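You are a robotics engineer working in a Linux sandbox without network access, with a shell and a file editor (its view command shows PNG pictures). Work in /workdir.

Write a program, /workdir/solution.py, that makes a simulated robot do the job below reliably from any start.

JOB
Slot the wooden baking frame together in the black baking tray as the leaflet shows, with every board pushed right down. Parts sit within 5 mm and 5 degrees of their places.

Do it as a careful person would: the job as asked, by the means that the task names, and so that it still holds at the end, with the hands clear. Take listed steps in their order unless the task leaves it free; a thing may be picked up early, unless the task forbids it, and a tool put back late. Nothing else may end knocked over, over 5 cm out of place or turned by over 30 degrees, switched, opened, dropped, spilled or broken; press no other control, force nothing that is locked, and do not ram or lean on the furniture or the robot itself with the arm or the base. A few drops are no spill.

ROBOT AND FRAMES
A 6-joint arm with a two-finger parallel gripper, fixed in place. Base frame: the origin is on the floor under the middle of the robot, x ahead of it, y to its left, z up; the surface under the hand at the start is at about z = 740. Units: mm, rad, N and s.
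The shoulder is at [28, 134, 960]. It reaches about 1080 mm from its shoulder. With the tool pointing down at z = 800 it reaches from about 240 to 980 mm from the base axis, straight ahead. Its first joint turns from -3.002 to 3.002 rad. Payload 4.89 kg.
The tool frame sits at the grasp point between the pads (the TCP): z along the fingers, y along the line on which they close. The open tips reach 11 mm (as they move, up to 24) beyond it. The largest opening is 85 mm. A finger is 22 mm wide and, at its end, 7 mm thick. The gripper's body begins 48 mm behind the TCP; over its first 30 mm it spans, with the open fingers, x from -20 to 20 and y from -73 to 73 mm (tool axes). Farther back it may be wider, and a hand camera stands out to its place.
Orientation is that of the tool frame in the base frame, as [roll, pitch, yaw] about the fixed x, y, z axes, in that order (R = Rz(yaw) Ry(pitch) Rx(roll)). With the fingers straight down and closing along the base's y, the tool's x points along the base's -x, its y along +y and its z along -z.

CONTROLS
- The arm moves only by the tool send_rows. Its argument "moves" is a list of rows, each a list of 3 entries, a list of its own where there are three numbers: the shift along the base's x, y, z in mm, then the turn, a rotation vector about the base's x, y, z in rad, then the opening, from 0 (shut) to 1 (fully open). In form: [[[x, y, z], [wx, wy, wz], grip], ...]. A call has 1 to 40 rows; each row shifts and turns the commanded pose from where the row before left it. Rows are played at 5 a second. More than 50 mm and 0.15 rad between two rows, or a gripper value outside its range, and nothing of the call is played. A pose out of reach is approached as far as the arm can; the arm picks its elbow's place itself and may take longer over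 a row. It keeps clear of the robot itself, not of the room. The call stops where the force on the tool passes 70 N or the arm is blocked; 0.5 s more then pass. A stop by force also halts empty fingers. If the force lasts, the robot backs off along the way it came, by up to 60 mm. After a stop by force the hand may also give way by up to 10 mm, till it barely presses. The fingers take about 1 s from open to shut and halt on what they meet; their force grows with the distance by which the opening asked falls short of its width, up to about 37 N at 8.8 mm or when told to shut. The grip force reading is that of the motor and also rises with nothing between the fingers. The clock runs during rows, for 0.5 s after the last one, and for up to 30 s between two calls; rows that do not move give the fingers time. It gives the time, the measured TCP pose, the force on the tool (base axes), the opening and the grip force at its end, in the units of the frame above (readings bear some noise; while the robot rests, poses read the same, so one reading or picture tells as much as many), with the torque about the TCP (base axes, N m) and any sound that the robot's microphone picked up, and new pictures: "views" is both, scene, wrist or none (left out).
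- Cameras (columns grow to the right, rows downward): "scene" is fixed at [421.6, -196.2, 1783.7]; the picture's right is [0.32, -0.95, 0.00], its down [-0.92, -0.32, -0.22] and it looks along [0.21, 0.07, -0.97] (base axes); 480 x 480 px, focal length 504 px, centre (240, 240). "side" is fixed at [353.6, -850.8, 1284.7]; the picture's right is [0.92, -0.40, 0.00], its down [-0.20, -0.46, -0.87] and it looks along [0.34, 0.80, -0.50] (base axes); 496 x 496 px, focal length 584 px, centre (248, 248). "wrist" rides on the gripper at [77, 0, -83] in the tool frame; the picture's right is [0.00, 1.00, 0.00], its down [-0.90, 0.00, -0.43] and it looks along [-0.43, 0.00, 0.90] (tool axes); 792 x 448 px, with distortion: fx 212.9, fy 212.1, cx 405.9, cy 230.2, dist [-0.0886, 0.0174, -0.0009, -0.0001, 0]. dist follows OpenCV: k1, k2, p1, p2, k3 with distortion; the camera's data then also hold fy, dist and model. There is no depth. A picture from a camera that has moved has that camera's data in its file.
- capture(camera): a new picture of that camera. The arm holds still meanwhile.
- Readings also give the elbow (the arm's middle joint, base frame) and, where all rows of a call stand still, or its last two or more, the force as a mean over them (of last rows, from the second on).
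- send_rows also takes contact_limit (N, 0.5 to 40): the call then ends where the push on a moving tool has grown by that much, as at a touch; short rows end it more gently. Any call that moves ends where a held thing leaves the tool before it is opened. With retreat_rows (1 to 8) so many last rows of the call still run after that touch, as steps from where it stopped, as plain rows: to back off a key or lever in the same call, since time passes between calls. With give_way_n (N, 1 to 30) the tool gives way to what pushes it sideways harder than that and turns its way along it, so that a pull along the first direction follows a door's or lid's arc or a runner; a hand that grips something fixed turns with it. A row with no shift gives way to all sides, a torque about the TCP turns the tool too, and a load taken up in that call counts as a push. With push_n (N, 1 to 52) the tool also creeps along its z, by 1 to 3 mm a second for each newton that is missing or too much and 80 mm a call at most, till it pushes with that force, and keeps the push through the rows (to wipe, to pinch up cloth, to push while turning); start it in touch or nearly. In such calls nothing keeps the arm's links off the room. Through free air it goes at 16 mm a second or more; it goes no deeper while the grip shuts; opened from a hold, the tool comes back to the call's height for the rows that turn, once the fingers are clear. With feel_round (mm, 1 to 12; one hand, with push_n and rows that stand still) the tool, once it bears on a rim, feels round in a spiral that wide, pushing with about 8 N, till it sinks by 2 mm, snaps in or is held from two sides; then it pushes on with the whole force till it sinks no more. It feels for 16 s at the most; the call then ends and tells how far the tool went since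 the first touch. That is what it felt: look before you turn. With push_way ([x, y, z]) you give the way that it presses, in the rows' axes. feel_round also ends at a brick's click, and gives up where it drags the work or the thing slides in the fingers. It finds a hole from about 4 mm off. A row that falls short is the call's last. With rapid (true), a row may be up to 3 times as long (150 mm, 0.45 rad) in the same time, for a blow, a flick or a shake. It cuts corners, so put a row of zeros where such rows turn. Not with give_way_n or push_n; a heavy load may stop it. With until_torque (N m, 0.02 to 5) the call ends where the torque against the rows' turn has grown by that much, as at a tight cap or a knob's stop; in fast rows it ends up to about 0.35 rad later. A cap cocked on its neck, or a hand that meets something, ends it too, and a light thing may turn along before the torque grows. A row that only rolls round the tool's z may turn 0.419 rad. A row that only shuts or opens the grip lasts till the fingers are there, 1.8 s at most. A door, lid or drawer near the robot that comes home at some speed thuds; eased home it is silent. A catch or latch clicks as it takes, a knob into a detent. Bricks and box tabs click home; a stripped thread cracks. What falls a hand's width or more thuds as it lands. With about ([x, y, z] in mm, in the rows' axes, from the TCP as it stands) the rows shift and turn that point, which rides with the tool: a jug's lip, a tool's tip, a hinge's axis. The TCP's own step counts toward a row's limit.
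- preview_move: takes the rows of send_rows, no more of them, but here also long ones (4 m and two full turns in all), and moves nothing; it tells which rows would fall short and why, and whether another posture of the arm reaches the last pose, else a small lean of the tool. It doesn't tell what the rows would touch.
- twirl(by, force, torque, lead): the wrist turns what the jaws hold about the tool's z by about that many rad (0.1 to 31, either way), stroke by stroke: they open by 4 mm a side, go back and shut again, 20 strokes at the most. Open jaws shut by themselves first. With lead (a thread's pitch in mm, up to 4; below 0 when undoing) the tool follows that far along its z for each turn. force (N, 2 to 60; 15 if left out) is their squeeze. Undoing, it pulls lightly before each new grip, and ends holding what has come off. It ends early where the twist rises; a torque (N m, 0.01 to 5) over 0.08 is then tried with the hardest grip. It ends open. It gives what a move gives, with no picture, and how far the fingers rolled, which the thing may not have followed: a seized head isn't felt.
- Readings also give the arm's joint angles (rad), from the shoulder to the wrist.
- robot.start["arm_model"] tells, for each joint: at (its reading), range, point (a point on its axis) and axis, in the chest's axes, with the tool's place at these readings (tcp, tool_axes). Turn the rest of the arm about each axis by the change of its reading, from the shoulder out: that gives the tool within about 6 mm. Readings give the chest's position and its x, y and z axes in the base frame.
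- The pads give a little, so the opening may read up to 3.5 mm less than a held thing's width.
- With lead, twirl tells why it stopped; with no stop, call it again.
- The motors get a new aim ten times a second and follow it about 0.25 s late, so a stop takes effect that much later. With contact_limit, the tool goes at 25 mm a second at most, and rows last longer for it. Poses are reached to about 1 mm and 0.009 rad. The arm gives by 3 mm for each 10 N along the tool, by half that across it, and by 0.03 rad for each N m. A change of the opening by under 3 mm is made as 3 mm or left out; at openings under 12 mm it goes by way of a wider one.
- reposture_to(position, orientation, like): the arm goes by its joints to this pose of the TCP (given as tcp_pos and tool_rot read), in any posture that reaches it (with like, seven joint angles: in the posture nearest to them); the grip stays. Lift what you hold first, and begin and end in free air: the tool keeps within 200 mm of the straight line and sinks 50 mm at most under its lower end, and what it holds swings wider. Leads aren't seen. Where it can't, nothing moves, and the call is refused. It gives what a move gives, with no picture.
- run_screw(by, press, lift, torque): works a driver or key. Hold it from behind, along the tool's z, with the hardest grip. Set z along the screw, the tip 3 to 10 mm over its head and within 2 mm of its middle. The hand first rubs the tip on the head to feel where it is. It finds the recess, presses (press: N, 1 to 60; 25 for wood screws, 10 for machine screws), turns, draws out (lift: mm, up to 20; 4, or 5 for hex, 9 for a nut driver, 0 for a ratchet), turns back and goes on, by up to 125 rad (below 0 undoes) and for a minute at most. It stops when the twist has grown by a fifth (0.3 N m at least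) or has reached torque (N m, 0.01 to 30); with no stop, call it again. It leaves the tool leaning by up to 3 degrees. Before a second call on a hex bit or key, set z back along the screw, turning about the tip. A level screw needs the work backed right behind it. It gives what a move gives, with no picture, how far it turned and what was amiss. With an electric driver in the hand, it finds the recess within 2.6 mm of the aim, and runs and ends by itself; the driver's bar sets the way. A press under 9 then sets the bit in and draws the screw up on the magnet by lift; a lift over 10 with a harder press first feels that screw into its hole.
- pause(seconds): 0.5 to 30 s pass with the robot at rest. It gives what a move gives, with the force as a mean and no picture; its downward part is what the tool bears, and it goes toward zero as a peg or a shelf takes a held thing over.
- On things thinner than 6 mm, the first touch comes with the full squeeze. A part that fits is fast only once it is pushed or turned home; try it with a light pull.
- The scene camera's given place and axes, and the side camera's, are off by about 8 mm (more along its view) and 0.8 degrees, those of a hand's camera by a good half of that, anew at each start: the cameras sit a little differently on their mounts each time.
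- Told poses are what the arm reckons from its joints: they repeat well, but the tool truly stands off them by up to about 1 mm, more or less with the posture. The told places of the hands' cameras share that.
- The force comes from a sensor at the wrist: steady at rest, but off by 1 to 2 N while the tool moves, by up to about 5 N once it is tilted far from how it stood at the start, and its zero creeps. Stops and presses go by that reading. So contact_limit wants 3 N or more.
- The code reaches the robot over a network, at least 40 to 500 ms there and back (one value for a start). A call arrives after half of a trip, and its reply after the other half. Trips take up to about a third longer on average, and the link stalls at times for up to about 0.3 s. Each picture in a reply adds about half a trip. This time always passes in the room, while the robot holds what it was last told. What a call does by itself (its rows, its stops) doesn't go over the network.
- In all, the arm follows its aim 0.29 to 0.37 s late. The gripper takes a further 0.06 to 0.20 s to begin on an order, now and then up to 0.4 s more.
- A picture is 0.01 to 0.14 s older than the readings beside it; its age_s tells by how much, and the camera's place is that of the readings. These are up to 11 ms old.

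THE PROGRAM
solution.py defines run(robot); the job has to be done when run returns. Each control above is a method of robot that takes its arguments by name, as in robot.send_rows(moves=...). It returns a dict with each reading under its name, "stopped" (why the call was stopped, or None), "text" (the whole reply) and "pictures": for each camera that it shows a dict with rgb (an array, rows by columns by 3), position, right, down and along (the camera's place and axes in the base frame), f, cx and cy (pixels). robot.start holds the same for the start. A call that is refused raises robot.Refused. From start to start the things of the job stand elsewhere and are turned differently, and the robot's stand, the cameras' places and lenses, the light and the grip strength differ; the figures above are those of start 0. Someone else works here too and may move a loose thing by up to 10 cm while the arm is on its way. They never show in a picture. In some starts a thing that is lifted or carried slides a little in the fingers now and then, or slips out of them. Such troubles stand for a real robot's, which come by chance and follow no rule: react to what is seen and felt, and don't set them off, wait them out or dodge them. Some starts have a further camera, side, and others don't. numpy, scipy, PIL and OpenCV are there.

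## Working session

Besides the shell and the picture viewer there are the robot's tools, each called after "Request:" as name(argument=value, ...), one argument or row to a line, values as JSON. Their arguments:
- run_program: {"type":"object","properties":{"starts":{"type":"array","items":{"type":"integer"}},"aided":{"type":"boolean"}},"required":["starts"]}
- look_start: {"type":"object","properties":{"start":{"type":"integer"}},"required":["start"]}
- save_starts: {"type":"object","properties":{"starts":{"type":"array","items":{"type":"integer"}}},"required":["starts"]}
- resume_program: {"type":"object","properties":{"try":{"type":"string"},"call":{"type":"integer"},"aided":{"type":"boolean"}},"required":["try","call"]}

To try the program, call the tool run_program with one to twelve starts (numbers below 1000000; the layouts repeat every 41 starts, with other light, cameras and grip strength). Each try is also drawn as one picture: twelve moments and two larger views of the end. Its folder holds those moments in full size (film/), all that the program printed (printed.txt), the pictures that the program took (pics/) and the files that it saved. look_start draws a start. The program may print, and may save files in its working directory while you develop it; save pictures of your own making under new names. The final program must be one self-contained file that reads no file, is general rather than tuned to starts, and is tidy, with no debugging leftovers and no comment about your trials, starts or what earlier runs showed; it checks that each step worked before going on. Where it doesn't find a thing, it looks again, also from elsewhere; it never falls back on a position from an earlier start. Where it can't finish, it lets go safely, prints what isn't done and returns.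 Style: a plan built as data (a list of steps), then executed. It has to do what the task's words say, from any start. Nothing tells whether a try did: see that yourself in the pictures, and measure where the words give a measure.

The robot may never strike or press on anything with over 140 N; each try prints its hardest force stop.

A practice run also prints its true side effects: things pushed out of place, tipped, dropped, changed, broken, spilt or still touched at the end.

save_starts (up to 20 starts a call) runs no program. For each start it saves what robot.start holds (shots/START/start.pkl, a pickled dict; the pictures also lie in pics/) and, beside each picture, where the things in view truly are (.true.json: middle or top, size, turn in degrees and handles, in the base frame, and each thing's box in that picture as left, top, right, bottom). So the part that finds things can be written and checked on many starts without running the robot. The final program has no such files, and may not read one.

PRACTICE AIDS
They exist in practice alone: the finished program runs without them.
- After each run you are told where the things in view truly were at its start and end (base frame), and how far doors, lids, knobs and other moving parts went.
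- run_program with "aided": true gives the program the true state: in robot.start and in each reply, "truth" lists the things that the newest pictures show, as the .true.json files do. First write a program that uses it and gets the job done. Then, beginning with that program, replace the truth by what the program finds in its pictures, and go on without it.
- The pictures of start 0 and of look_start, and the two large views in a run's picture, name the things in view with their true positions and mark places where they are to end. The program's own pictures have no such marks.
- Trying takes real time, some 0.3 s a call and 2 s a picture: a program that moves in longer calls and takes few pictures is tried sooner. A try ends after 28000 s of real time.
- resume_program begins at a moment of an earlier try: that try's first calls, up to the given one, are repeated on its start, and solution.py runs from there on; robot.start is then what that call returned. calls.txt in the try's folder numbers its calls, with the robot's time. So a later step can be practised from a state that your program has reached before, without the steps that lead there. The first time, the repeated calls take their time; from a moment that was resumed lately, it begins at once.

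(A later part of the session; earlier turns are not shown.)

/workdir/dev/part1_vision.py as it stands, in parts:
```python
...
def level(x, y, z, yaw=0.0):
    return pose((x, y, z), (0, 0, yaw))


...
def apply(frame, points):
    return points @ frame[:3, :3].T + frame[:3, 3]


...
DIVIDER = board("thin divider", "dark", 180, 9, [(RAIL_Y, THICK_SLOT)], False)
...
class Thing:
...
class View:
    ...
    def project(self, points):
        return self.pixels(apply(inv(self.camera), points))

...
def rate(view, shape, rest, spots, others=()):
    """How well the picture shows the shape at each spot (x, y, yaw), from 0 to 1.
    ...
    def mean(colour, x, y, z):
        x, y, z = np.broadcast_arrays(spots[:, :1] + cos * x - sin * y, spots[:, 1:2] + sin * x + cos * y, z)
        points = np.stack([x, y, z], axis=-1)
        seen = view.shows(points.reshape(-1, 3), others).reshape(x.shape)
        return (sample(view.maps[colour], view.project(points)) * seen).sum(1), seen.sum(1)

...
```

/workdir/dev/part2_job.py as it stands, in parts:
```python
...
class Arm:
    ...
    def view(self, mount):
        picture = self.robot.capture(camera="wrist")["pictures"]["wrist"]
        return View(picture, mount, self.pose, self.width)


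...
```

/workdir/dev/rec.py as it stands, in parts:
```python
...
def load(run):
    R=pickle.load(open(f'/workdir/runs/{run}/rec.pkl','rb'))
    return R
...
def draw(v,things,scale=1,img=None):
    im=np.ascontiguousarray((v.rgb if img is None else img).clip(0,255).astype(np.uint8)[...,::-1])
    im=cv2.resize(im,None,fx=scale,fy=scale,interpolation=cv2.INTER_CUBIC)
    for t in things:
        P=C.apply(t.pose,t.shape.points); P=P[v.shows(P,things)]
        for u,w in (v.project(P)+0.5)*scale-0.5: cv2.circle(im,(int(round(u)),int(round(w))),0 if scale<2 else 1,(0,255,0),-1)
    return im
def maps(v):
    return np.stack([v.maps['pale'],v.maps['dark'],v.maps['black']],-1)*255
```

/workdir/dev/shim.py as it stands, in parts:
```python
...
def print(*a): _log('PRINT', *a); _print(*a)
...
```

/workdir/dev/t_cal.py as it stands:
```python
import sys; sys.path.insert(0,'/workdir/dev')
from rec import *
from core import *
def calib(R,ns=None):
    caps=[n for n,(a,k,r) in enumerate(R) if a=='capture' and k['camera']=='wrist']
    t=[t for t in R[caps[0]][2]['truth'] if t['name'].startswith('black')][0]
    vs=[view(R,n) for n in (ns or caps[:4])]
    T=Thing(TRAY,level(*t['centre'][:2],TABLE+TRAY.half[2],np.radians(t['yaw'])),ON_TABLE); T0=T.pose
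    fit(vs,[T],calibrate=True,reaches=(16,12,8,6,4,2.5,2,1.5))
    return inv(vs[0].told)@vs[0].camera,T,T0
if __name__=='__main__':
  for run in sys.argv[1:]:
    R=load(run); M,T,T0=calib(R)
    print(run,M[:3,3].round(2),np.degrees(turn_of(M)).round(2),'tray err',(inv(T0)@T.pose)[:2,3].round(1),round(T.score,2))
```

Request:
run_program(
  starts=[4,5,6,14,16,17,18,19,20,21,22,23],
  aided=true,
)

```text
start 4: the program ran to its end; ended at 284 s after 136 calls; force stops 0; side effects: none; picture: runs/015_start4/film.png
truly, at the start (base frame, mm): black baking tray middle [588.0, -51.0, 748.0], turned 90.0 degrees; long board middle [648.0, 228.0, 775.0], turned -2.0 degrees; end board middle [619.0, -451.0, 775.0], turned -100.0 degrees; thin divider middle [556.0, -441.0, 775.0], turned -100.0 degrees; long board middle [646.0, 164.0, 775.0], turned -2.0 degrees; end board middle [745.0, -472.0, 775.0], turned -100.0 degrees; thin divider middle [682.0, -462.0, 775.0], turned -100.0 degrees; drying stand middle [647.0, 196.0, 751.0], turned -2.0 degrees
truly, at the end (base frame, mm): black baking tray middle [588.0, -51.0, 748.0], turned 90.0 degrees; long board middle [529.0, -51.0, 773.0], turned -91.0 degrees; end board middle [587.0, -183.0, 773.0], turned 180.0 degrees; thin divider middle [588.0, -95.0, 773.0], turned 180.0 degrees; long board middle [649.0, -52.0, 773.0], turned -91.0 degrees; end board middle [591.0, 80.0, 773.0], turned 180.0 degrees; thin divider middle [590.0, -8.0, 773.0], turned 180.0 degrees; drying stand middle [647.0, 196.0, 751.0], turned -2.0 degrees; baking frame leaflet middle [939.0, -160.0, 873.0], turned -81.0 degrees

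start 5: the program ran to its end; ended at 250 s after 138 calls; force stops 0; side effects: none; picture: runs/015_start5/film.png
truly, at the start (base frame, mm): black baking tray middle [619.0, -84.0, 748.0], turned -26.0 degrees; long board middle [719.0, 240.0, 775.0], turned 12.0 degrees; end board middle [536.0, -425.0, 775.0], turned -94.0 degrees; thin divider middle [472.0, -420.0, 775.0], turned -94.0 degrees; long board middle [733.0, 177.0, 775.0], turned 12.0 degrees; end board middle [664.0, -434.0, 775.0], turned -94.0 degrees; thin divider middle [600.0, -430.0, 775.0], turned -94.0 degrees; drying stand middle [568.0, -427.0, 751.0], turned -94.0 degrees
truly, at the end (base frame, mm): black baking tray middle [619.0, -84.0, 748.0], turned -26.0 degrees; long board middle [594.0, -139.0, 773.0], turned -26.0 degrees; end board middle [739.0, -142.0, 773.0], turned -117.0 degrees; thin divider middle [660.0, -104.0, 773.0], turned -117.0 degrees; long board middle [647.0, -31.0, 773.0], turned -26.0 degrees; end board middle [501.0, -28.0, 773.0], turned -117.0 degrees; thin divider middle [581.0, -66.0, 773.0], turned -116.0 degrees; drying stand middle [726.0, 209.0, 751.0], turned 12.0 degrees; baking frame leaflet middle [952.0, -114.0, 873.0], turned -97.0 degrees; drying stand middle [568.0, -427.0, 751.0], turned -94.0 degrees

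start 6: the program ran to its end; ended at 262 s after 137 calls; force stops 0; side effects: none; picture: runs/015_start6/film.png
truly, at the start (base frame, mm): black baking tray middle [729.0, -132.0, 748.0], turned 85.0 degrees; long board middle [628.0, 148.0, 775.0], turned 3.0 degrees; end board middle [600.0, -472.0, 775.0], turned -113.0 degrees; thin divider middle [541.0, -447.0, 775.0], turned -113.0 degrees; long board middle [631.0, 84.0, 775.0], turned 3.0 degrees; end board middle [718.0, -522.0, 775.0], turned -113.0 degrees; thin divider middle [659.0, -497.0, 775.0], turned -113.0 degrees
truly, at the end (base frame, mm): black baking tray middle [729.0, -132.0, 748.0], turned 85.0 degrees; long board middle [671.0, -129.0, 773.0], turned 86.0 degrees; end board middle [721.0, -265.0, 773.0], turned 176.0 degrees; thin divider middle [728.0, -177.0, 773.0], turned 176.0 degrees; long board middle [791.0, -137.0, 773.0], turned 86.0 degrees; end board middle [741.0, -1.0, 773.0], turned 176.0 degrees; thin divider middle [735.0, -89.0, 773.0], turned 176.0 degrees; baking frame leaflet middle [960.0, -233.0, 873.0], turned -87.0 degrees; drying stand middle [629.0, 116.0, 751.0], turned 3.0 degrees; drying stand middle [630.0, -485.0, 751.0], turned -113.0 degrees

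start 14: the program ran to its end; ended at 251 s after 135 calls; force stops 0; side effects: none; picture: runs/015_start14/film.png
truly, at the start (base frame, mm): black baking tray middle [658.0, -71.0, 748.0], turned 159.0 degrees; long board middle [731.0, 296.0, 775.0], turned 12.0 degrees; end board middle [567.0, -373.0, 775.0], turned -74.0 degrees; thin divider middle [506.0, -391.0, 775.0], turned -74.0 degrees; long board middle [744.0, 233.0, 775.0], turned 12.0 degrees; end board middle [690.0, -338.0, 775.0], turned -74.0 degrees; thin divider middle [629.0, -356.0, 775.0], turned -74.0 degrees; drying stand middle [598.0, -364.0, 751.0], turned -74.0 degrees
truly, at the end (base frame, mm): black baking tray middle [658.0, -71.0, 748.0], turned 159.0 degrees; long board middle [636.0, -127.0, 773.0], turned -21.0 degrees; end board middle [780.0, -118.0, 773.0], turned -110.0 degrees; thin divider middle [698.0, -86.0, 773.0], turned -110.0 degrees; long board middle [677.0, -15.0, 773.0], turned -21.0 degrees; end board middle [533.0, -24.0, 773.0], turned -110.0 degrees; thin divider middle [616.0, -55.0, 773.0], turned -110.0 degrees; baking frame leaflet middle [975.0, -93.0, 873.0], turned -92.0 degrees; drying stand middle [738.0, 264.0, 751.0], turned 12.0 degrees; drying stand middle [598.0, -364.0, 751.0], turned -74.0 degrees

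start 16: the program ran to its end; ended at 281 s after 154 calls; force stops 0; side effects: none; picture: runs/015_start16/film.png
truly, at the start (base frame, mm): black baking tray middle [760.0, -97.0, 748.0], turned -97.0 degrees; long board middle [785.0, 267.0, 775.0], turned 4.0 degrees; end board middle [731.0, -458.0, 775.0], turned -81.0 degrees; thin divider middle [668.0, -467.0, 775.0], turned -81.0 degrees; long board middle [790.0, 203.0, 775.0], turned 4.0 degrees; end board middle [858.0, -438.0, 775.0], turned -81.0 degrees; thin divider middle [795.0, -448.0, 775.0], turned -81.0 degrees
truly, at the end (base frame, mm): black baking tray middle [760.0, -97.0, 748.0], turned -97.0 degrees; long board middle [701.0, -91.0, 773.0], turned 84.0 degrees; end board middle [747.0, -229.0, 773.0], turned -6.0 degrees; thin divider middle [756.0, -141.0, 773.0], turned -6.0 degrees; long board middle [821.0, -103.0, 773.0], turned 84.0 degrees; end board middle [775.0, 34.0, 773.0], turned -6.0 degrees; thin divider middle [766.0, -53.0, 773.0], turned -6.0 degrees; baking frame leaflet middle [1150.0, -133.0, 873.0], turned -93.0 degrees; drying stand middle [788.0, 236.0, 751.0], turned 4.0 degrees; drying stand middle [761.0, -453.0, 751.0], turned -81.0 degrees

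start 17: the program ran to its end; ended at 341 s after 146 calls; force stops 0; side effects: none; picture: runs/015_start17/film.png
truly, at the start (base frame, mm): black baking tray middle [751.0, -120.0, 748.0], turned -143.0 degrees; long board middle [785.0, 209.0, 775.0], turned -9.0 degrees; end board middle [678.0, -445.0, 775.0], turned -104.0 degrees; thin divider middle [616.0, -429.0, 775.0], turned -104.0 degrees; long board middle [775.0, 146.0, 775.0], turned -9.0 degrees; end board middle [802.0, -476.0, 775.0], turned -104.0 degrees; thin divider middle [740.0, -460.0, 775.0], turned -104.0 degrees
truly, at the end (base frame, mm): black baking tray middle [751.0, -120.0, 748.0], turned -143.0 degrees; long board middle [715.0, -73.0, 773.0], turned 37.0 degrees; end board middle [646.0, -201.0, 773.0], turned -53.0 degrees; thin divider middle [716.0, -148.0, 773.0], turned -53.0 degrees; long board middle [787.0, -169.0, 773.0], turned 37.0 degrees; end board middle [856.0, -41.0, 773.0], turned -53.0 degrees; thin divider middle [786.0, -95.0, 773.0], turned -53.0 degrees; baking frame leaflet middle [1087.0, -61.0, 873.0], turned -85.0 degrees; drying stand middle [709.0, -453.0, 751.0], turned -104.0 degrees; drying stand middle [781.0, 177.0, 751.0], turned -8.0 degrees
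stand the second long board in the tray: the arm was stopped on its way (stopped in row 5: the held thing left the tool; the commanded pose is now the measured one)

start 18: the program ran to its end; ended at 285 s after 140 calls; force stops 0; side effects: none; picture: runs/015_start18/film.png
truly, at the start (base frame, mm): black baking tray middle [725.0, -48.0, 748.0], turned -105.0 degrees; long board middle [857.0, 284.0, 775.0], turned -1.0 degrees; end board middle [759.0, -389.0, 775.0], turned -70.0 degrees; thin divider middle [699.0, -411.0, 775.0], turned -70.0 degrees; long board middle [855.0, 220.0, 775.0], turned -1.0 degrees; end board middle [879.0, -346.0, 775.0], turned -70.0 degrees; thin divider middle [819.0, -368.0, 775.0], turned -70.0 degrees; drying stand middle [856.0, 252.0, 751.0], turned -1.0 degrees
truly, at the end (base frame, mm): black baking tray middle [725.0, -48.0, 748.0], turned -105.0 degrees; long board middle [668.0, -32.0, 773.0], turned 75.0 degrees; end board middle [691.0, -175.0, 773.0], turned -15.0 degrees; thin divider middle [715.0, -90.0, 773.0], turned -15.0 degrees; long board middle [784.0, -64.0, 773.0], turned 75.0 degrees; end board middle [761.0, 79.0, 773.0], turned -15.0 degrees; thin divider middle [738.0, -6.0, 773.0], turned -16.0 degrees; baking frame leaflet middle [1096.0, -81.0, 873.0], turned -85.0 degrees; drying stand middle [789.0, -379.0, 751.0], turned -70.0 degrees; drying stand middle [856.0, 252.0, 751.0], turned -1.0 degrees

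start 19: the program ran to its end; ended at 244 s after 133 calls; force stops 0; side effects: none; picture: runs/015_start19/film.png
truly, at the start (base frame, mm): black baking tray middle [771.0, -35.0, 748.0], turned 13.0 degrees; long board middle [807.0, 317.0, 775.0], turned -22.0 degrees; end board middle [703.0, -338.0, 775.0], turned -74.0 degrees; thin divider middle [641.0, -355.0, 775.0], turned -74.0 degrees; long board middle [783.0, 258.0, 775.0], turned -22.0 degrees; end board middle [826.0, -303.0, 775.0], turned -74.0 degrees; thin divider middle [764.0, -320.0, 775.0], turned -74.0 degrees; drying stand middle [795.0, 288.0, 751.0], turned -22.0 degrees
truly, at the end (base frame, mm): black baking tray middle [771.0, -35.0, 748.0], turned 13.0 degrees; long board middle [758.0, 24.0, 773.0], turned 13.0 degrees; end board middle [644.0, -66.0, 773.0], turned -77.0 degrees; thin divider middle [568.0, -340.0, 744.0], turned -68.0 degrees; long board middle [786.0, -93.0, 773.0], turned 14.0 degrees; end board middle [900.0, -4.0, 773.0], turned -76.0 degrees; thin divider middle [815.0, -25.0, 773.0], turned -76.0 degrees
slot in the second divider: the arm was stopped on its way (stopped in row 6: the held thing left the tool; the commanded pose is now the measured one)
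fell

start 20: the program ran to its end; ended at 259 s after 144 calls; force stops 0; side effects: none; picture: runs/015_start20/film.png
truly, at the start (base frame, mm): black baking tray middle [825.0, -79.0, 748.0], turned 35.0 degrees; long board middle [807.0, 240.0, 775.0], turned 6.0 degrees; end board middle [741.0, -459.0, 775.0], turned -77.0 degrees; thin divider middle [678.0, -473.0, 775.0], turned -77.0 degrees; long board middle [814.0, 176.0, 775.0], turned 6.0 degrees; end board middle [866.0, -430.0, 775.0], turned -77.0 degrees; thin divider middle [803.0, -445.0, 775.0], turned -77.0 degrees
truly, at the end (base frame, mm): black baking tray middle [825.0, -79.0, 748.0], turned 35.0 degrees; long board middle [791.0, -31.0, 773.0], turned 35.0 degrees; end board middle [718.0, -156.0, 773.0], turned -55.0 degrees; thin divider middle [789.0, -106.0, 773.0], turned -55.0 degrees; long board middle [860.0, -129.0, 773.0], turned 35.0 degrees; end board middle [933.0, -4.0, 773.0], turned -55.0 degrees; thin divider middle [861.0, -55.0, 773.0], turned -55.0 degrees; baking frame leaflet middle [1151.0, 5.0, 873.0], turned -89.0 degrees; drying stand middle [811.0, 208.0, 751.0], turned 6.0 degrees; drying stand middle [772.0, -452.0, 751.0], turned -77.0 degrees

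start 21: the program ran to its end; ended at 324 s after 157 calls; force stops 0; side effects: none; picture: runs/015_start21/film.png
truly, at the start (base frame, mm): black baking tray middle [780.0, -238.0, 748.0], turned -177.0 degrees; long board middle [871.0, 91.0, 775.0], turned 2.0 degrees; end board middle [700.0, -490.0, 775.0], turned -76.0 degrees; thin divider middle [638.0, -505.0, 775.0], turned -76.0 degrees; long board middle [874.0, 27.0, 775.0], turned 2.0 degrees; end board middle [824.0, -458.0, 775.0], turned -76.0 degrees; thin divider middle [762.0, -474.0, 775.0], turned -76.0 degrees
truly, at the end (base frame, mm): black baking tray middle [780.0, -238.0, 748.0], turned -177.0 degrees; long board middle [777.0, -179.0, 773.0], turned 4.0 degrees; end board middle [650.0, -247.0, 773.0], turned -86.0 degrees; thin divider middle [826.0, -236.0, 773.0], turned -86.0 degrees; long board middle [786.0, -298.0, 773.0], turned 4.0 degrees; end board middle [913.0, -231.0, 773.0], turned -86.0 degrees; thin divider middle [743.0, -480.0, 766.0], turned -78.0 degrees; drying stand middle [731.0, -482.0, 751.0], turned -76.0 degrees
slot in the first divider: the arm was stopped on its way (stopped in row 5: the held thing left the tool; the commanded pose is now the measured one)
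slot in the second divider: the thin divider is not where it was
slot in the second divider: the thin divider is not where it was
slot in the second divider: the thin divider is not where it was
slot in the second divider: the thin divider is not where it was

start 22: the program ran to its end; ended at 324 s after 151 calls; force stops 0; side effects: none; picture: runs/015_start22/film.png
truly, at the start (base frame, mm): black baking tray middle [704.0, -97.0, 748.0], turned 137.0 degrees; long board middle [780.0, 248.0, 775.0], turned -9.0 degrees; end board middle [723.0, -423.0, 775.0], turned -115.0 degrees; thin divider middle [665.0, -396.0, 775.0], turned -115.0 degrees; long board middle [770.0, 185.0, 775.0], turned -9.0 degrees; end board middle [839.0, -478.0, 775.0], turned -115.0 degrees; thin divider middle [781.0, -451.0, 775.0], turned -115.0 degrees; drying stand middle [775.0, 216.0, 751.0], turned -9.0 degrees
truly, at the end (base frame, mm): black baking tray middle [705.0, -97.0, 748.0], turned 137.0 degrees; long board middle [664.0, -139.0, 773.0], turned -43.0 degrees; end board middle [801.0, -185.0, 773.0], turned -133.0 degrees; thin divider middle [737.0, -126.0, 773.0], turned -133.0 degrees; long board middle [745.0, -51.0, 773.0], turned -43.0 degrees; end board middle [608.0, -6.0, 773.0], turned -133.0 degrees; thin divider middle [672.0, -65.0, 773.0], turned -133.0 degrees; baking frame leaflet middle [1044.0, -139.0, 873.0], turned -97.0 degrees; drying stand middle [775.0, 216.0, 751.0], turned -9.0 degrees; drying stand middle [750.0, -436.0, 751.0], turned -116.0 degrees

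start 23: the program ran to its end; ended at 302 s after 169 calls; force stops 0; side effects: none; picture: runs/015_start23/film.png
truly, at the start (base frame, mm): black baking tray middle [768.0, -74.0, 748.0], turned 135.0 degrees; long board middle [839.0, 248.0, 775.0], turned 0.0 degrees; end board middle [779.0, -405.0, 775.0], turned -106.0 degrees; thin divider middle [718.0, -388.0, 775.0], turned -106.0 degrees; long board middle [839.0, 184.0, 775.0], turned 0.0 degrees; end board middle [903.0, -440.0, 775.0], turned -106.0 degrees; thin divider middle [841.0, -422.0, 775.0], turned -106.0 degrees; drying stand middle [839.0, 216.0, 751.0], turned 0.0 degrees
truly, at the end (base frame, mm): black baking tray middle [768.0, -74.0, 748.0], turned 135.0 degrees; long board middle [726.0, -116.0, 773.0], turned -44.0 degrees; end board middle [862.0, -166.0, 773.0], turned -135.0 degrees; thin divider middle [799.0, -104.0, 773.0], turned -135.0 degrees; long board middle [810.0, -31.0, 773.0], turned -44.0 degrees; end board middle [673.0, 19.0, 773.0], turned -135.0 degrees; thin divider middle [737.0, -43.0, 773.0], turned -135.0 degrees; baking frame leaflet middle [1082.0, -111.0, 873.0], turned -94.0 degrees; drying stand middle [839.0, 215.0, 751.0], turned 0.0 degrees; drying stand middle [813.0, -415.0, 751.0], turned -106.0 degrees
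slot in the first end board: the thin divider is not where it was
slot in the second divider: the thin divider is not where it was
```

```bash
cd /workdir && grep -v " n2 d" runs/015_start23/log.txt | grep -B7 "PRINT" | cut -c1-230; cat > dev/ev.py <<'E'
"""end errors of runs against the tray, from the last truth"""
import sys,glob,os,re; sys.path.insert(0,'/workdir/dev')
for d in sorted(glob.glob('/workdir/runs/%s_*'%sys.argv[1])):
    print(os.listdir(d)); break
E
python3 dev/ev.py 015
```

```text
== draw_in ['end board']
  #56 t103 n5 d[-131.9, 29.2, 0.0]  -> [730.5, -355.6, 899.0] F [0.4, 0.2, 0.6] w 38.4  
  #57 capture wrist
   sight thin divider guess (721.0 -386.9 774.6 y73.01 p0.01 r-0.14) None
  #58 t105 n5 d[0.0, 0.0, 100.0]  -> [730.4, -355.6, 999.2] F [-0.5, 0.4, 0.6] w 38.4  
  #59 capture wrist
   sight thin divider guess (721.0 -386.9 774.6 y73.01 p0.01 r-0.14) None
PRINT slot in the first end board: the thin divider is not where it was
--
   found (768.8 -74.7 747.8 y-44.67 p0.00 r-0.00) [('thin', '(672.0 -379.4 775.0 y74.68 p0.00 r0.00)', 0.86)]
  #140 t249 n21 d[380.5, -598.5, -130.0]  -> [679.1, -349.2, 901.0] F [0.3, -0.4, 0.8] w 38.1  
  #141 capture wrist
   sight thin divider guess (672.0 -379.4 775.0 y74.68 p0.00 r0.00) None
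  #142 t251 n5 d[0.0, 0.0, 100.0]  -> [679.1, -349.1, 1001.1] F [-0.5, -0.2, 0.8] w 38.1  
  #143 capture wrist
   sight thin divider guess (672.0 -379.4 775.0 y74.68 p0.00 r0.00) None
PRINT slot in the second divider: the thin divider is not where it was
['log.txt', 'film', 'calls.txt', 'solution.py', 'rec.pkl', 'printed.txt', 'pics', 'film.png']
```

```bash
cd /workdir && cat > dev/t.py <<'E'
import sys; sys.path.insert(0,'/workdir/dev')
from t_cal import *
R=load('015_start23'); M,T,_=calib(R); ims=[]
for n in (57,141):
    v=view(R,n,M); t=min([t for t in R[n][2]['truth'] if t['name'][:4]=='thin'],key=lambda t:t['centre'][0])
    th=Thing(DIVIDER,level(*t['centre'],np.radians(t['yaw'])))
    print(rate(v,DIVIDER,level(0,0,775),np.array([[*t['centre'][:2],np.radians(t['yaw'])]])))
    ims.append(np.hstack([draw(v,[])[:,200:600],draw(v,[th],img=maps(v))[:,200:600]]))
    p=v.project(apply(th.pose,np.array([[x,0,29.] for x in (-80,-40,0,40)]))).astype(int); print([v.rgb[b-1:b+2,a-1:a+2].mean((0,1)).round().tolist() for a,b in p])
cv2.imwrite('dev/t.png',np.hstack(ims))
E
python3 dev/t.py
```

```text
[0.46736292]
[[89.0, 74.0, 59.0], [90.0, 73.0, 57.0], [90.0, 74.0, 59.0], [94.0, 77.0, 61.0]]
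[0.03031035]
[[103.0, 86.0, 68.0], [103.0, 83.0, 64.0], [98.0, 81.0, 66.0], [100.0, 81.0, 62.0]]
```

View /workdir/dev/t.png

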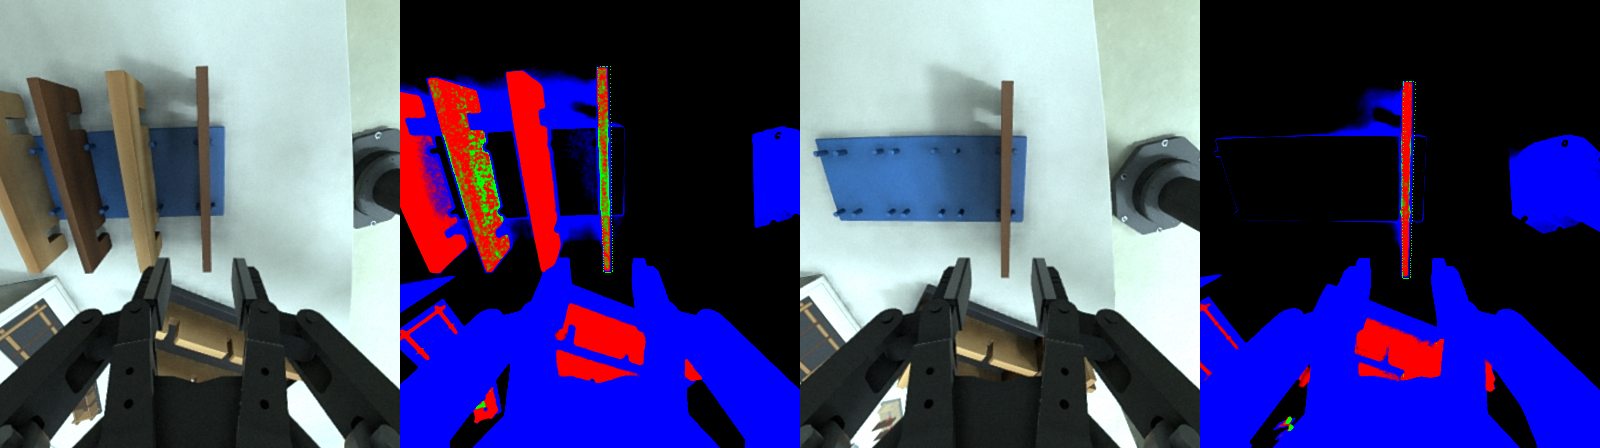

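```bash
cd /workdir && cat > dev/t.py <<'E'
import sys,glob,os; sys.path.insert(0,'/workdir/dev')
from t_cal import *
ims=[]
for run in ['015_start4','015_start6','015_start14','015_start19','015_start21','015_start23','014_start11','013_start35']:
    R=load(run); n=[n for n,(a,k,r) in enumerate(R) if a=='capture' and k['camera']=='scene'][-1]
    v=view(R,n); im=draw(v,[])
    for r in (600,800,905):
        a=np.linspace(-1.3,1.3,90); P=np.column_stack([r*np.cos(a),r*np.sin(a),740+0*a])
        for u,w in v.project(P): cv2.circle(im,(int(u),int(w)),0,(0,0,255),-1)
    ims.append(cv2.resize(im,(400,400),interpolation=cv2.INTER_AREA))
cv2.imwrite('dev/t.png',np.vstack([np.hstack(ims[:4]),np.hstack(ims[4:])]))
E
python3 dev/t.py
```

```text
(no output)
```

View /workdir/dev/t.png

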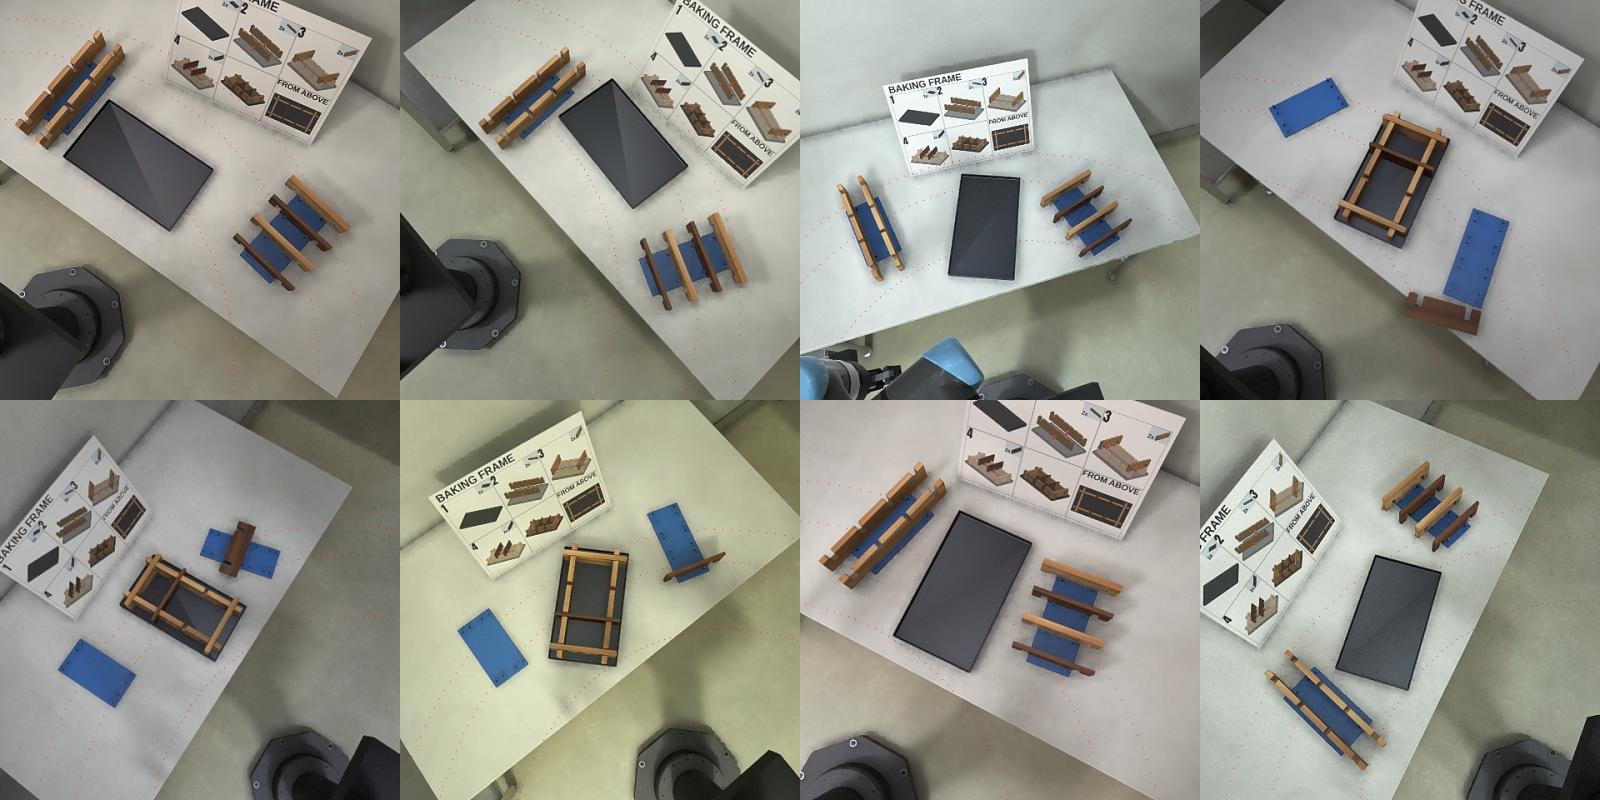

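```bash
cd /workdir && python3 - <<'E'
import pickle,numpy as np
for s in (0,7):
    st=pickle.load(open(f'shots/{s}/start.pkl','rb')); m=st['arm_model']
    for k in ('at','point','axis','tcp','tool_axes'): print(k,np.round(m[k],3).tolist())
    print(st['chest position'])
E
cat dev/layouts.py | head -20; grep -h -o "'name': 'drying stand'[^}]*" -r /dev/null; python3 - <<'E'
import sys; sys.path.insert(0,'/workdir/dev')
from rec import *
R=load('015_start21'); print({str(t) for a,k,r in R for t in r.get('truth',[]) if t['name'][:3] in('dry','bak')}.__repr__()[:900])
E
```

```text
at [0.23, 0.061, 0.0, 1.894, 1.955, 1.571, 0.231]
point [[60.0, 0.0, 0.0], [28.6, 134.4, 0.0], [28.6, 134.4, 0.0], [83.7, 12.7, 424.2], [437.5, 95.5, 277.1], [408.5, 219.2, 277.1], [505.8, 241.9, 177.1]]
axis [[0.0, 0.0, 1.0], [-0.228, 0.974, 0.0], [0.0, 0.0, 0.0], [-0.228, 0.974, 0.0], [0.228, -0.974, 0.0], [-0.974, -0.228, 0.001], [-0.001, -0.0, -1.0]]
tcp [505.8, 241.8, 35.0]
tool_axes [[-1.0, 0.001, 0.001], [0.001, 1.0, -0.0], [-0.001, -0.0, -1.0]]
[-0.1, -0.0, 960.1]
at [-1.031, 0.182, 0.0, 1.756, 1.94, 1.571, -1.03]
point [[60.0, 0.0, 0.0], [178.4, 70.9, 0.0], [178.4, 70.9, 0.0], [105.6, -62.5, 418.0], [293.7, -376.2, 277.1], [402.6, -310.9, 277.1], [454.0, -396.9, 177.2]]
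axis [[0.0, 0.0, 1.0], [0.858, 0.514, 0.0], [0.0, 0.0, 0.0], [0.858, 0.514, 0.0], [-0.858, -0.514, 0.0], [-0.514, 0.858, -0.002], [0.0, -0.002, -1.0]]
tcp [454.1, -397.1, 35.2]
tool_axes [[-1.0, 0.001, -0.0], [0.001, 1.0, -0.002], [0.0, -0.002, -1.0]]
[0.0, 0.2, 959.9]
import pickle, json, numpy as np, cv2
def U(y): return np.array([np.cos(np.radians(y)),np.sin(np.radians(y))])
def truth(s):
    T={}
    for c in ('scene','wrist','side'):
        for t in json.load(open(f'shots/{s}/pics/000_{c}.true.json'))['things']:
            T[(t['name'],tuple(t['centre']))]=t
    return list(T.values())
def rect(c,y,a,b): return np.array([c+i*a*U(y)+j*b*U(y+90) for i,j in((1,1),(1,-1),(-1,-1),(-1,1))],np.float32)
def dist(A,B):
    f=lambda A,B:min(-cv2.pointPolygonTest(B,tuple(map(float,p)),True) for p in A)
    return min(f(A,B),f(B,A))
if __name__=='__main__':
  for s in range(40):
    T=truth(s); tr=[t for t in T if 'tray' in t['name']][0]; cb=[t for t in T if t['name'][0] in 'et']
    far=max(cb,key=lambda t:np.linalg.norm(np.array(t['centre'][:2])-[60,0])); c=np.mean([t['centre'][:2] for t in cb],0)
    n=U(far['yaw']+90); p=np.array(far['centre'][:2])-[60,0]; n*=np.sign(n@p)
    d=0
    while np.linalg.norm(p-d*n)>908: d+=1
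    TR=rect(np.array(tr['centre'][:2]),tr['yaw'],166,96)
{"{'name': 'drying stand', 'centre': [731.0, -482.0, 751.0], 'size': [100.0, 236.0, 22.0], 'yaw': -76.0, 'tilt': 0, 'foot_top_z': [740.0, 762.0]}", "{'name': 'drying stand', 'centre': [873.0, 59.0, 751.0], 'size': [200.0, 108.0, 22.0], 'yaw': 2.0, 'tilt': 0, 'foot_top_z': [740.0, 762.0]}", "{'name': 'baking frame leaflet', 'centre': [1126.0, -230.0, 873.0], 'size': [420.0, 193.0, 265.0], 'yaw': -87.0, 'tilt': 0, 'foot_top_z': [740.0, 1005.0]}"}
```

```bash
cd /workdir && for r in runs/015_start{4,5,6,14,16,17,18,20,22,23} runs/014_start{7,8,10,11,12,13}; do grep "^   tray" $r/log.txt | tail -1 | sed -E 's/ p-?[0-9.]+ r-?[0-9.]+//g; s/ y[-0-9.]+//g; s/tray \([^)]*\)//' ; done; cat runs/015_*/log.txt runs/014_start{7,8,10,11,12,13}/log.txt | grep "^   tray" | grep -oE "\)[01]\.[0-9]+" | tr -d ')' | sort -n | awk '{a[NR]=$1} END{print a[1],a[2],a[3],a[5],a[10],a[20],a[int(NR/10)],a[int(NR/2)],NR}'
```

```text
    1.0 l(-0.1 -0.5 -0.3)0.76 l(-0.2 -1.0 -0.5)0.77 e(-2.4 0.2 -0.4)0.91 e(0.6 0.5 -0.1)0.77 t(-1.6 0.4 -0.1)0.76 t(-0.4 0.2 -0.0)0.57
    0.99 l(-0.8 0.3 -0.6)0.83 l(-3.0 -0.0 -0.3)0.74 e(0.3 1.3 -0.0)0.80 e(0.3 1.9 -0.1)0.91 t(0.4 1.6 -0.1)0.86 t(-0.1 2.1 -0.0)0.90
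    1.0 l(-1.1 -2.2 -0.6)0.83 l(0.2 -2.7 -0.6)0.74 e(-1.8 0.4 -0.0)0.95 e(-2.7 0.9 -0.3)0.81 t(-2.2 0.5 0.0)0.72 t(-2.6 0.6 -0.0)0.47
    0.99 l(3.4 0.5 0.1)0.66 l(1.7 0.3 0.2)0.68 e(-0.1 -2.4 0.5)0.76 e(0.9 -1.9 -0.1)0.92 t(0.3 -2.2 -0.1)0.72 t(0.3 -2.2 -0.0)0.69
    1.0 l(-1.4 -1.0 -0.6)0.85 l(0.2 -1.4 -0.5)0.91 e(-0.6 0.6 -0.3)0.92 e(-2.5 1.2 -0.4)0.89 t(-0.7 0.3 -0.0)0.80 t(-1.6 0.6 -0.0)0.86
    1.0 l(1.1 -0.8 -0.6)0.83 l(-0.3 -1.3 -0.3)0.82 e(-0.8 -0.3 0.2)0.76 e(-1.0 0.1 -0.1)0.78 t(-0.8 0.1 -0.0)0.78 t(-1.2 0.4 0.0)0.65
    1.0 l(0.1 -1.4 -0.5)0.83 l(0.2 -1.8 -0.5)0.85 e(-1.7 -0.1 -0.0)0.92 e(-1.0 0.1 -0.3)0.77 t(-1.9 -0.2 -0.0)0.75 t(-1.9 -0.3 -0.0)0.64
    0.83 l(0.6 -0.8 -0.4)0.84 l(0.9 -1.4 -0.3)0.84 e(-0.9 -1.2 0.2)0.89 e(-1.7 -0.8 0.1)0.82 t(-1.0 -0.8 0.0)0.87 t(-1.3 -0.4 -0.0)0.77
    1.0 l(0.8 -0.6 -0.4)0.91 l(0.9 -0.9 -0.2)0.83 e(-1.1 -1.0 0.1)0.87 e(-1.2 -0.7 -0.1)0.85 t(-0.3 -1.3 -0.1)0.77 t(-0.8 -0.5 -0.1)0.86
    1.0 l(1.4 -0.4 -0.6)0.88 l(0.4 -0.6 -0.2)0.77 e(-0.2 -1.1 0.0)0.86 e(-0.3 -0.7 -0.3)0.88 t(-0.5 -1.1 -0.1)0.70 t(-0.7 -1.3 -0.1)0.77
    1.0 l(-0.8 -0.7 -0.7)0.80 l(-0.7 -1.0 -0.5)0.79 e(-1.2 0.5 -0.1)0.90 e(-0.8 0.4 0.0)0.85 t(-1.3 0.7 -0.0)0.66 t(-1.2 1.1 -0.0)0.64
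    1.0 l(-0.9 -0.0 -0.4)0.85 l(2.3 -0.5 -0.3)0.80 e(-0.9 -2.3 -0.0)0.85 e(0.6 -1.2 -0.1)0.92 t(-0.6 -1.7 -0.1)0.78 t(0.5 -1.4 -0.0)0.73
    1.0 l(0.1 -1.1 -0.6)0.81 l(0.1 -1.8 -0.5)0.81 e(-1.5 -0.2 -0.1)0.79 e(-0.8 0.2 -0.3)0.68 t(-1.6 -0.1 -0.0)0.64 t(-1.7 0.4 -0.0)0.63
    1.0 l(0.8 0.8 -0.3)0.64 l(2.0 0.4 -0.4)0.83 e(0.7 -1.9 -0.2)0.84 e(0.0 -1.6 -0.2)0.76 t(0.8 -1.8 -0.1)0.72 t(0.8 -2.0 -0.0)0.82
    1.0 l(0.1 -1.3 -0.3)0.89 l(-0.6 -1.7 -0.3)0.85 e(-1.0 0.3 -0.2)0.89 e(-1.4 0.6 -0.1)0.83 t(-1.7 -0.0 -0.0)0.68 t(-1.8 0.4 -0.0)0.71
    1.0 l(-0.3 -0.9 -0.6)0.70 l(-0.7 -1.6 -0.4)0.79 e(-1.7 0.3 -0.2)0.87 e(-1.1 0.3 -0.0)0.82 t(-1.3 0.2 -0.0)0.80 t(-1.3 0.2 -0.0)0.68
0.47 0.51 0.52 0.55 0.58 0.62 0.70 0.83 626
```

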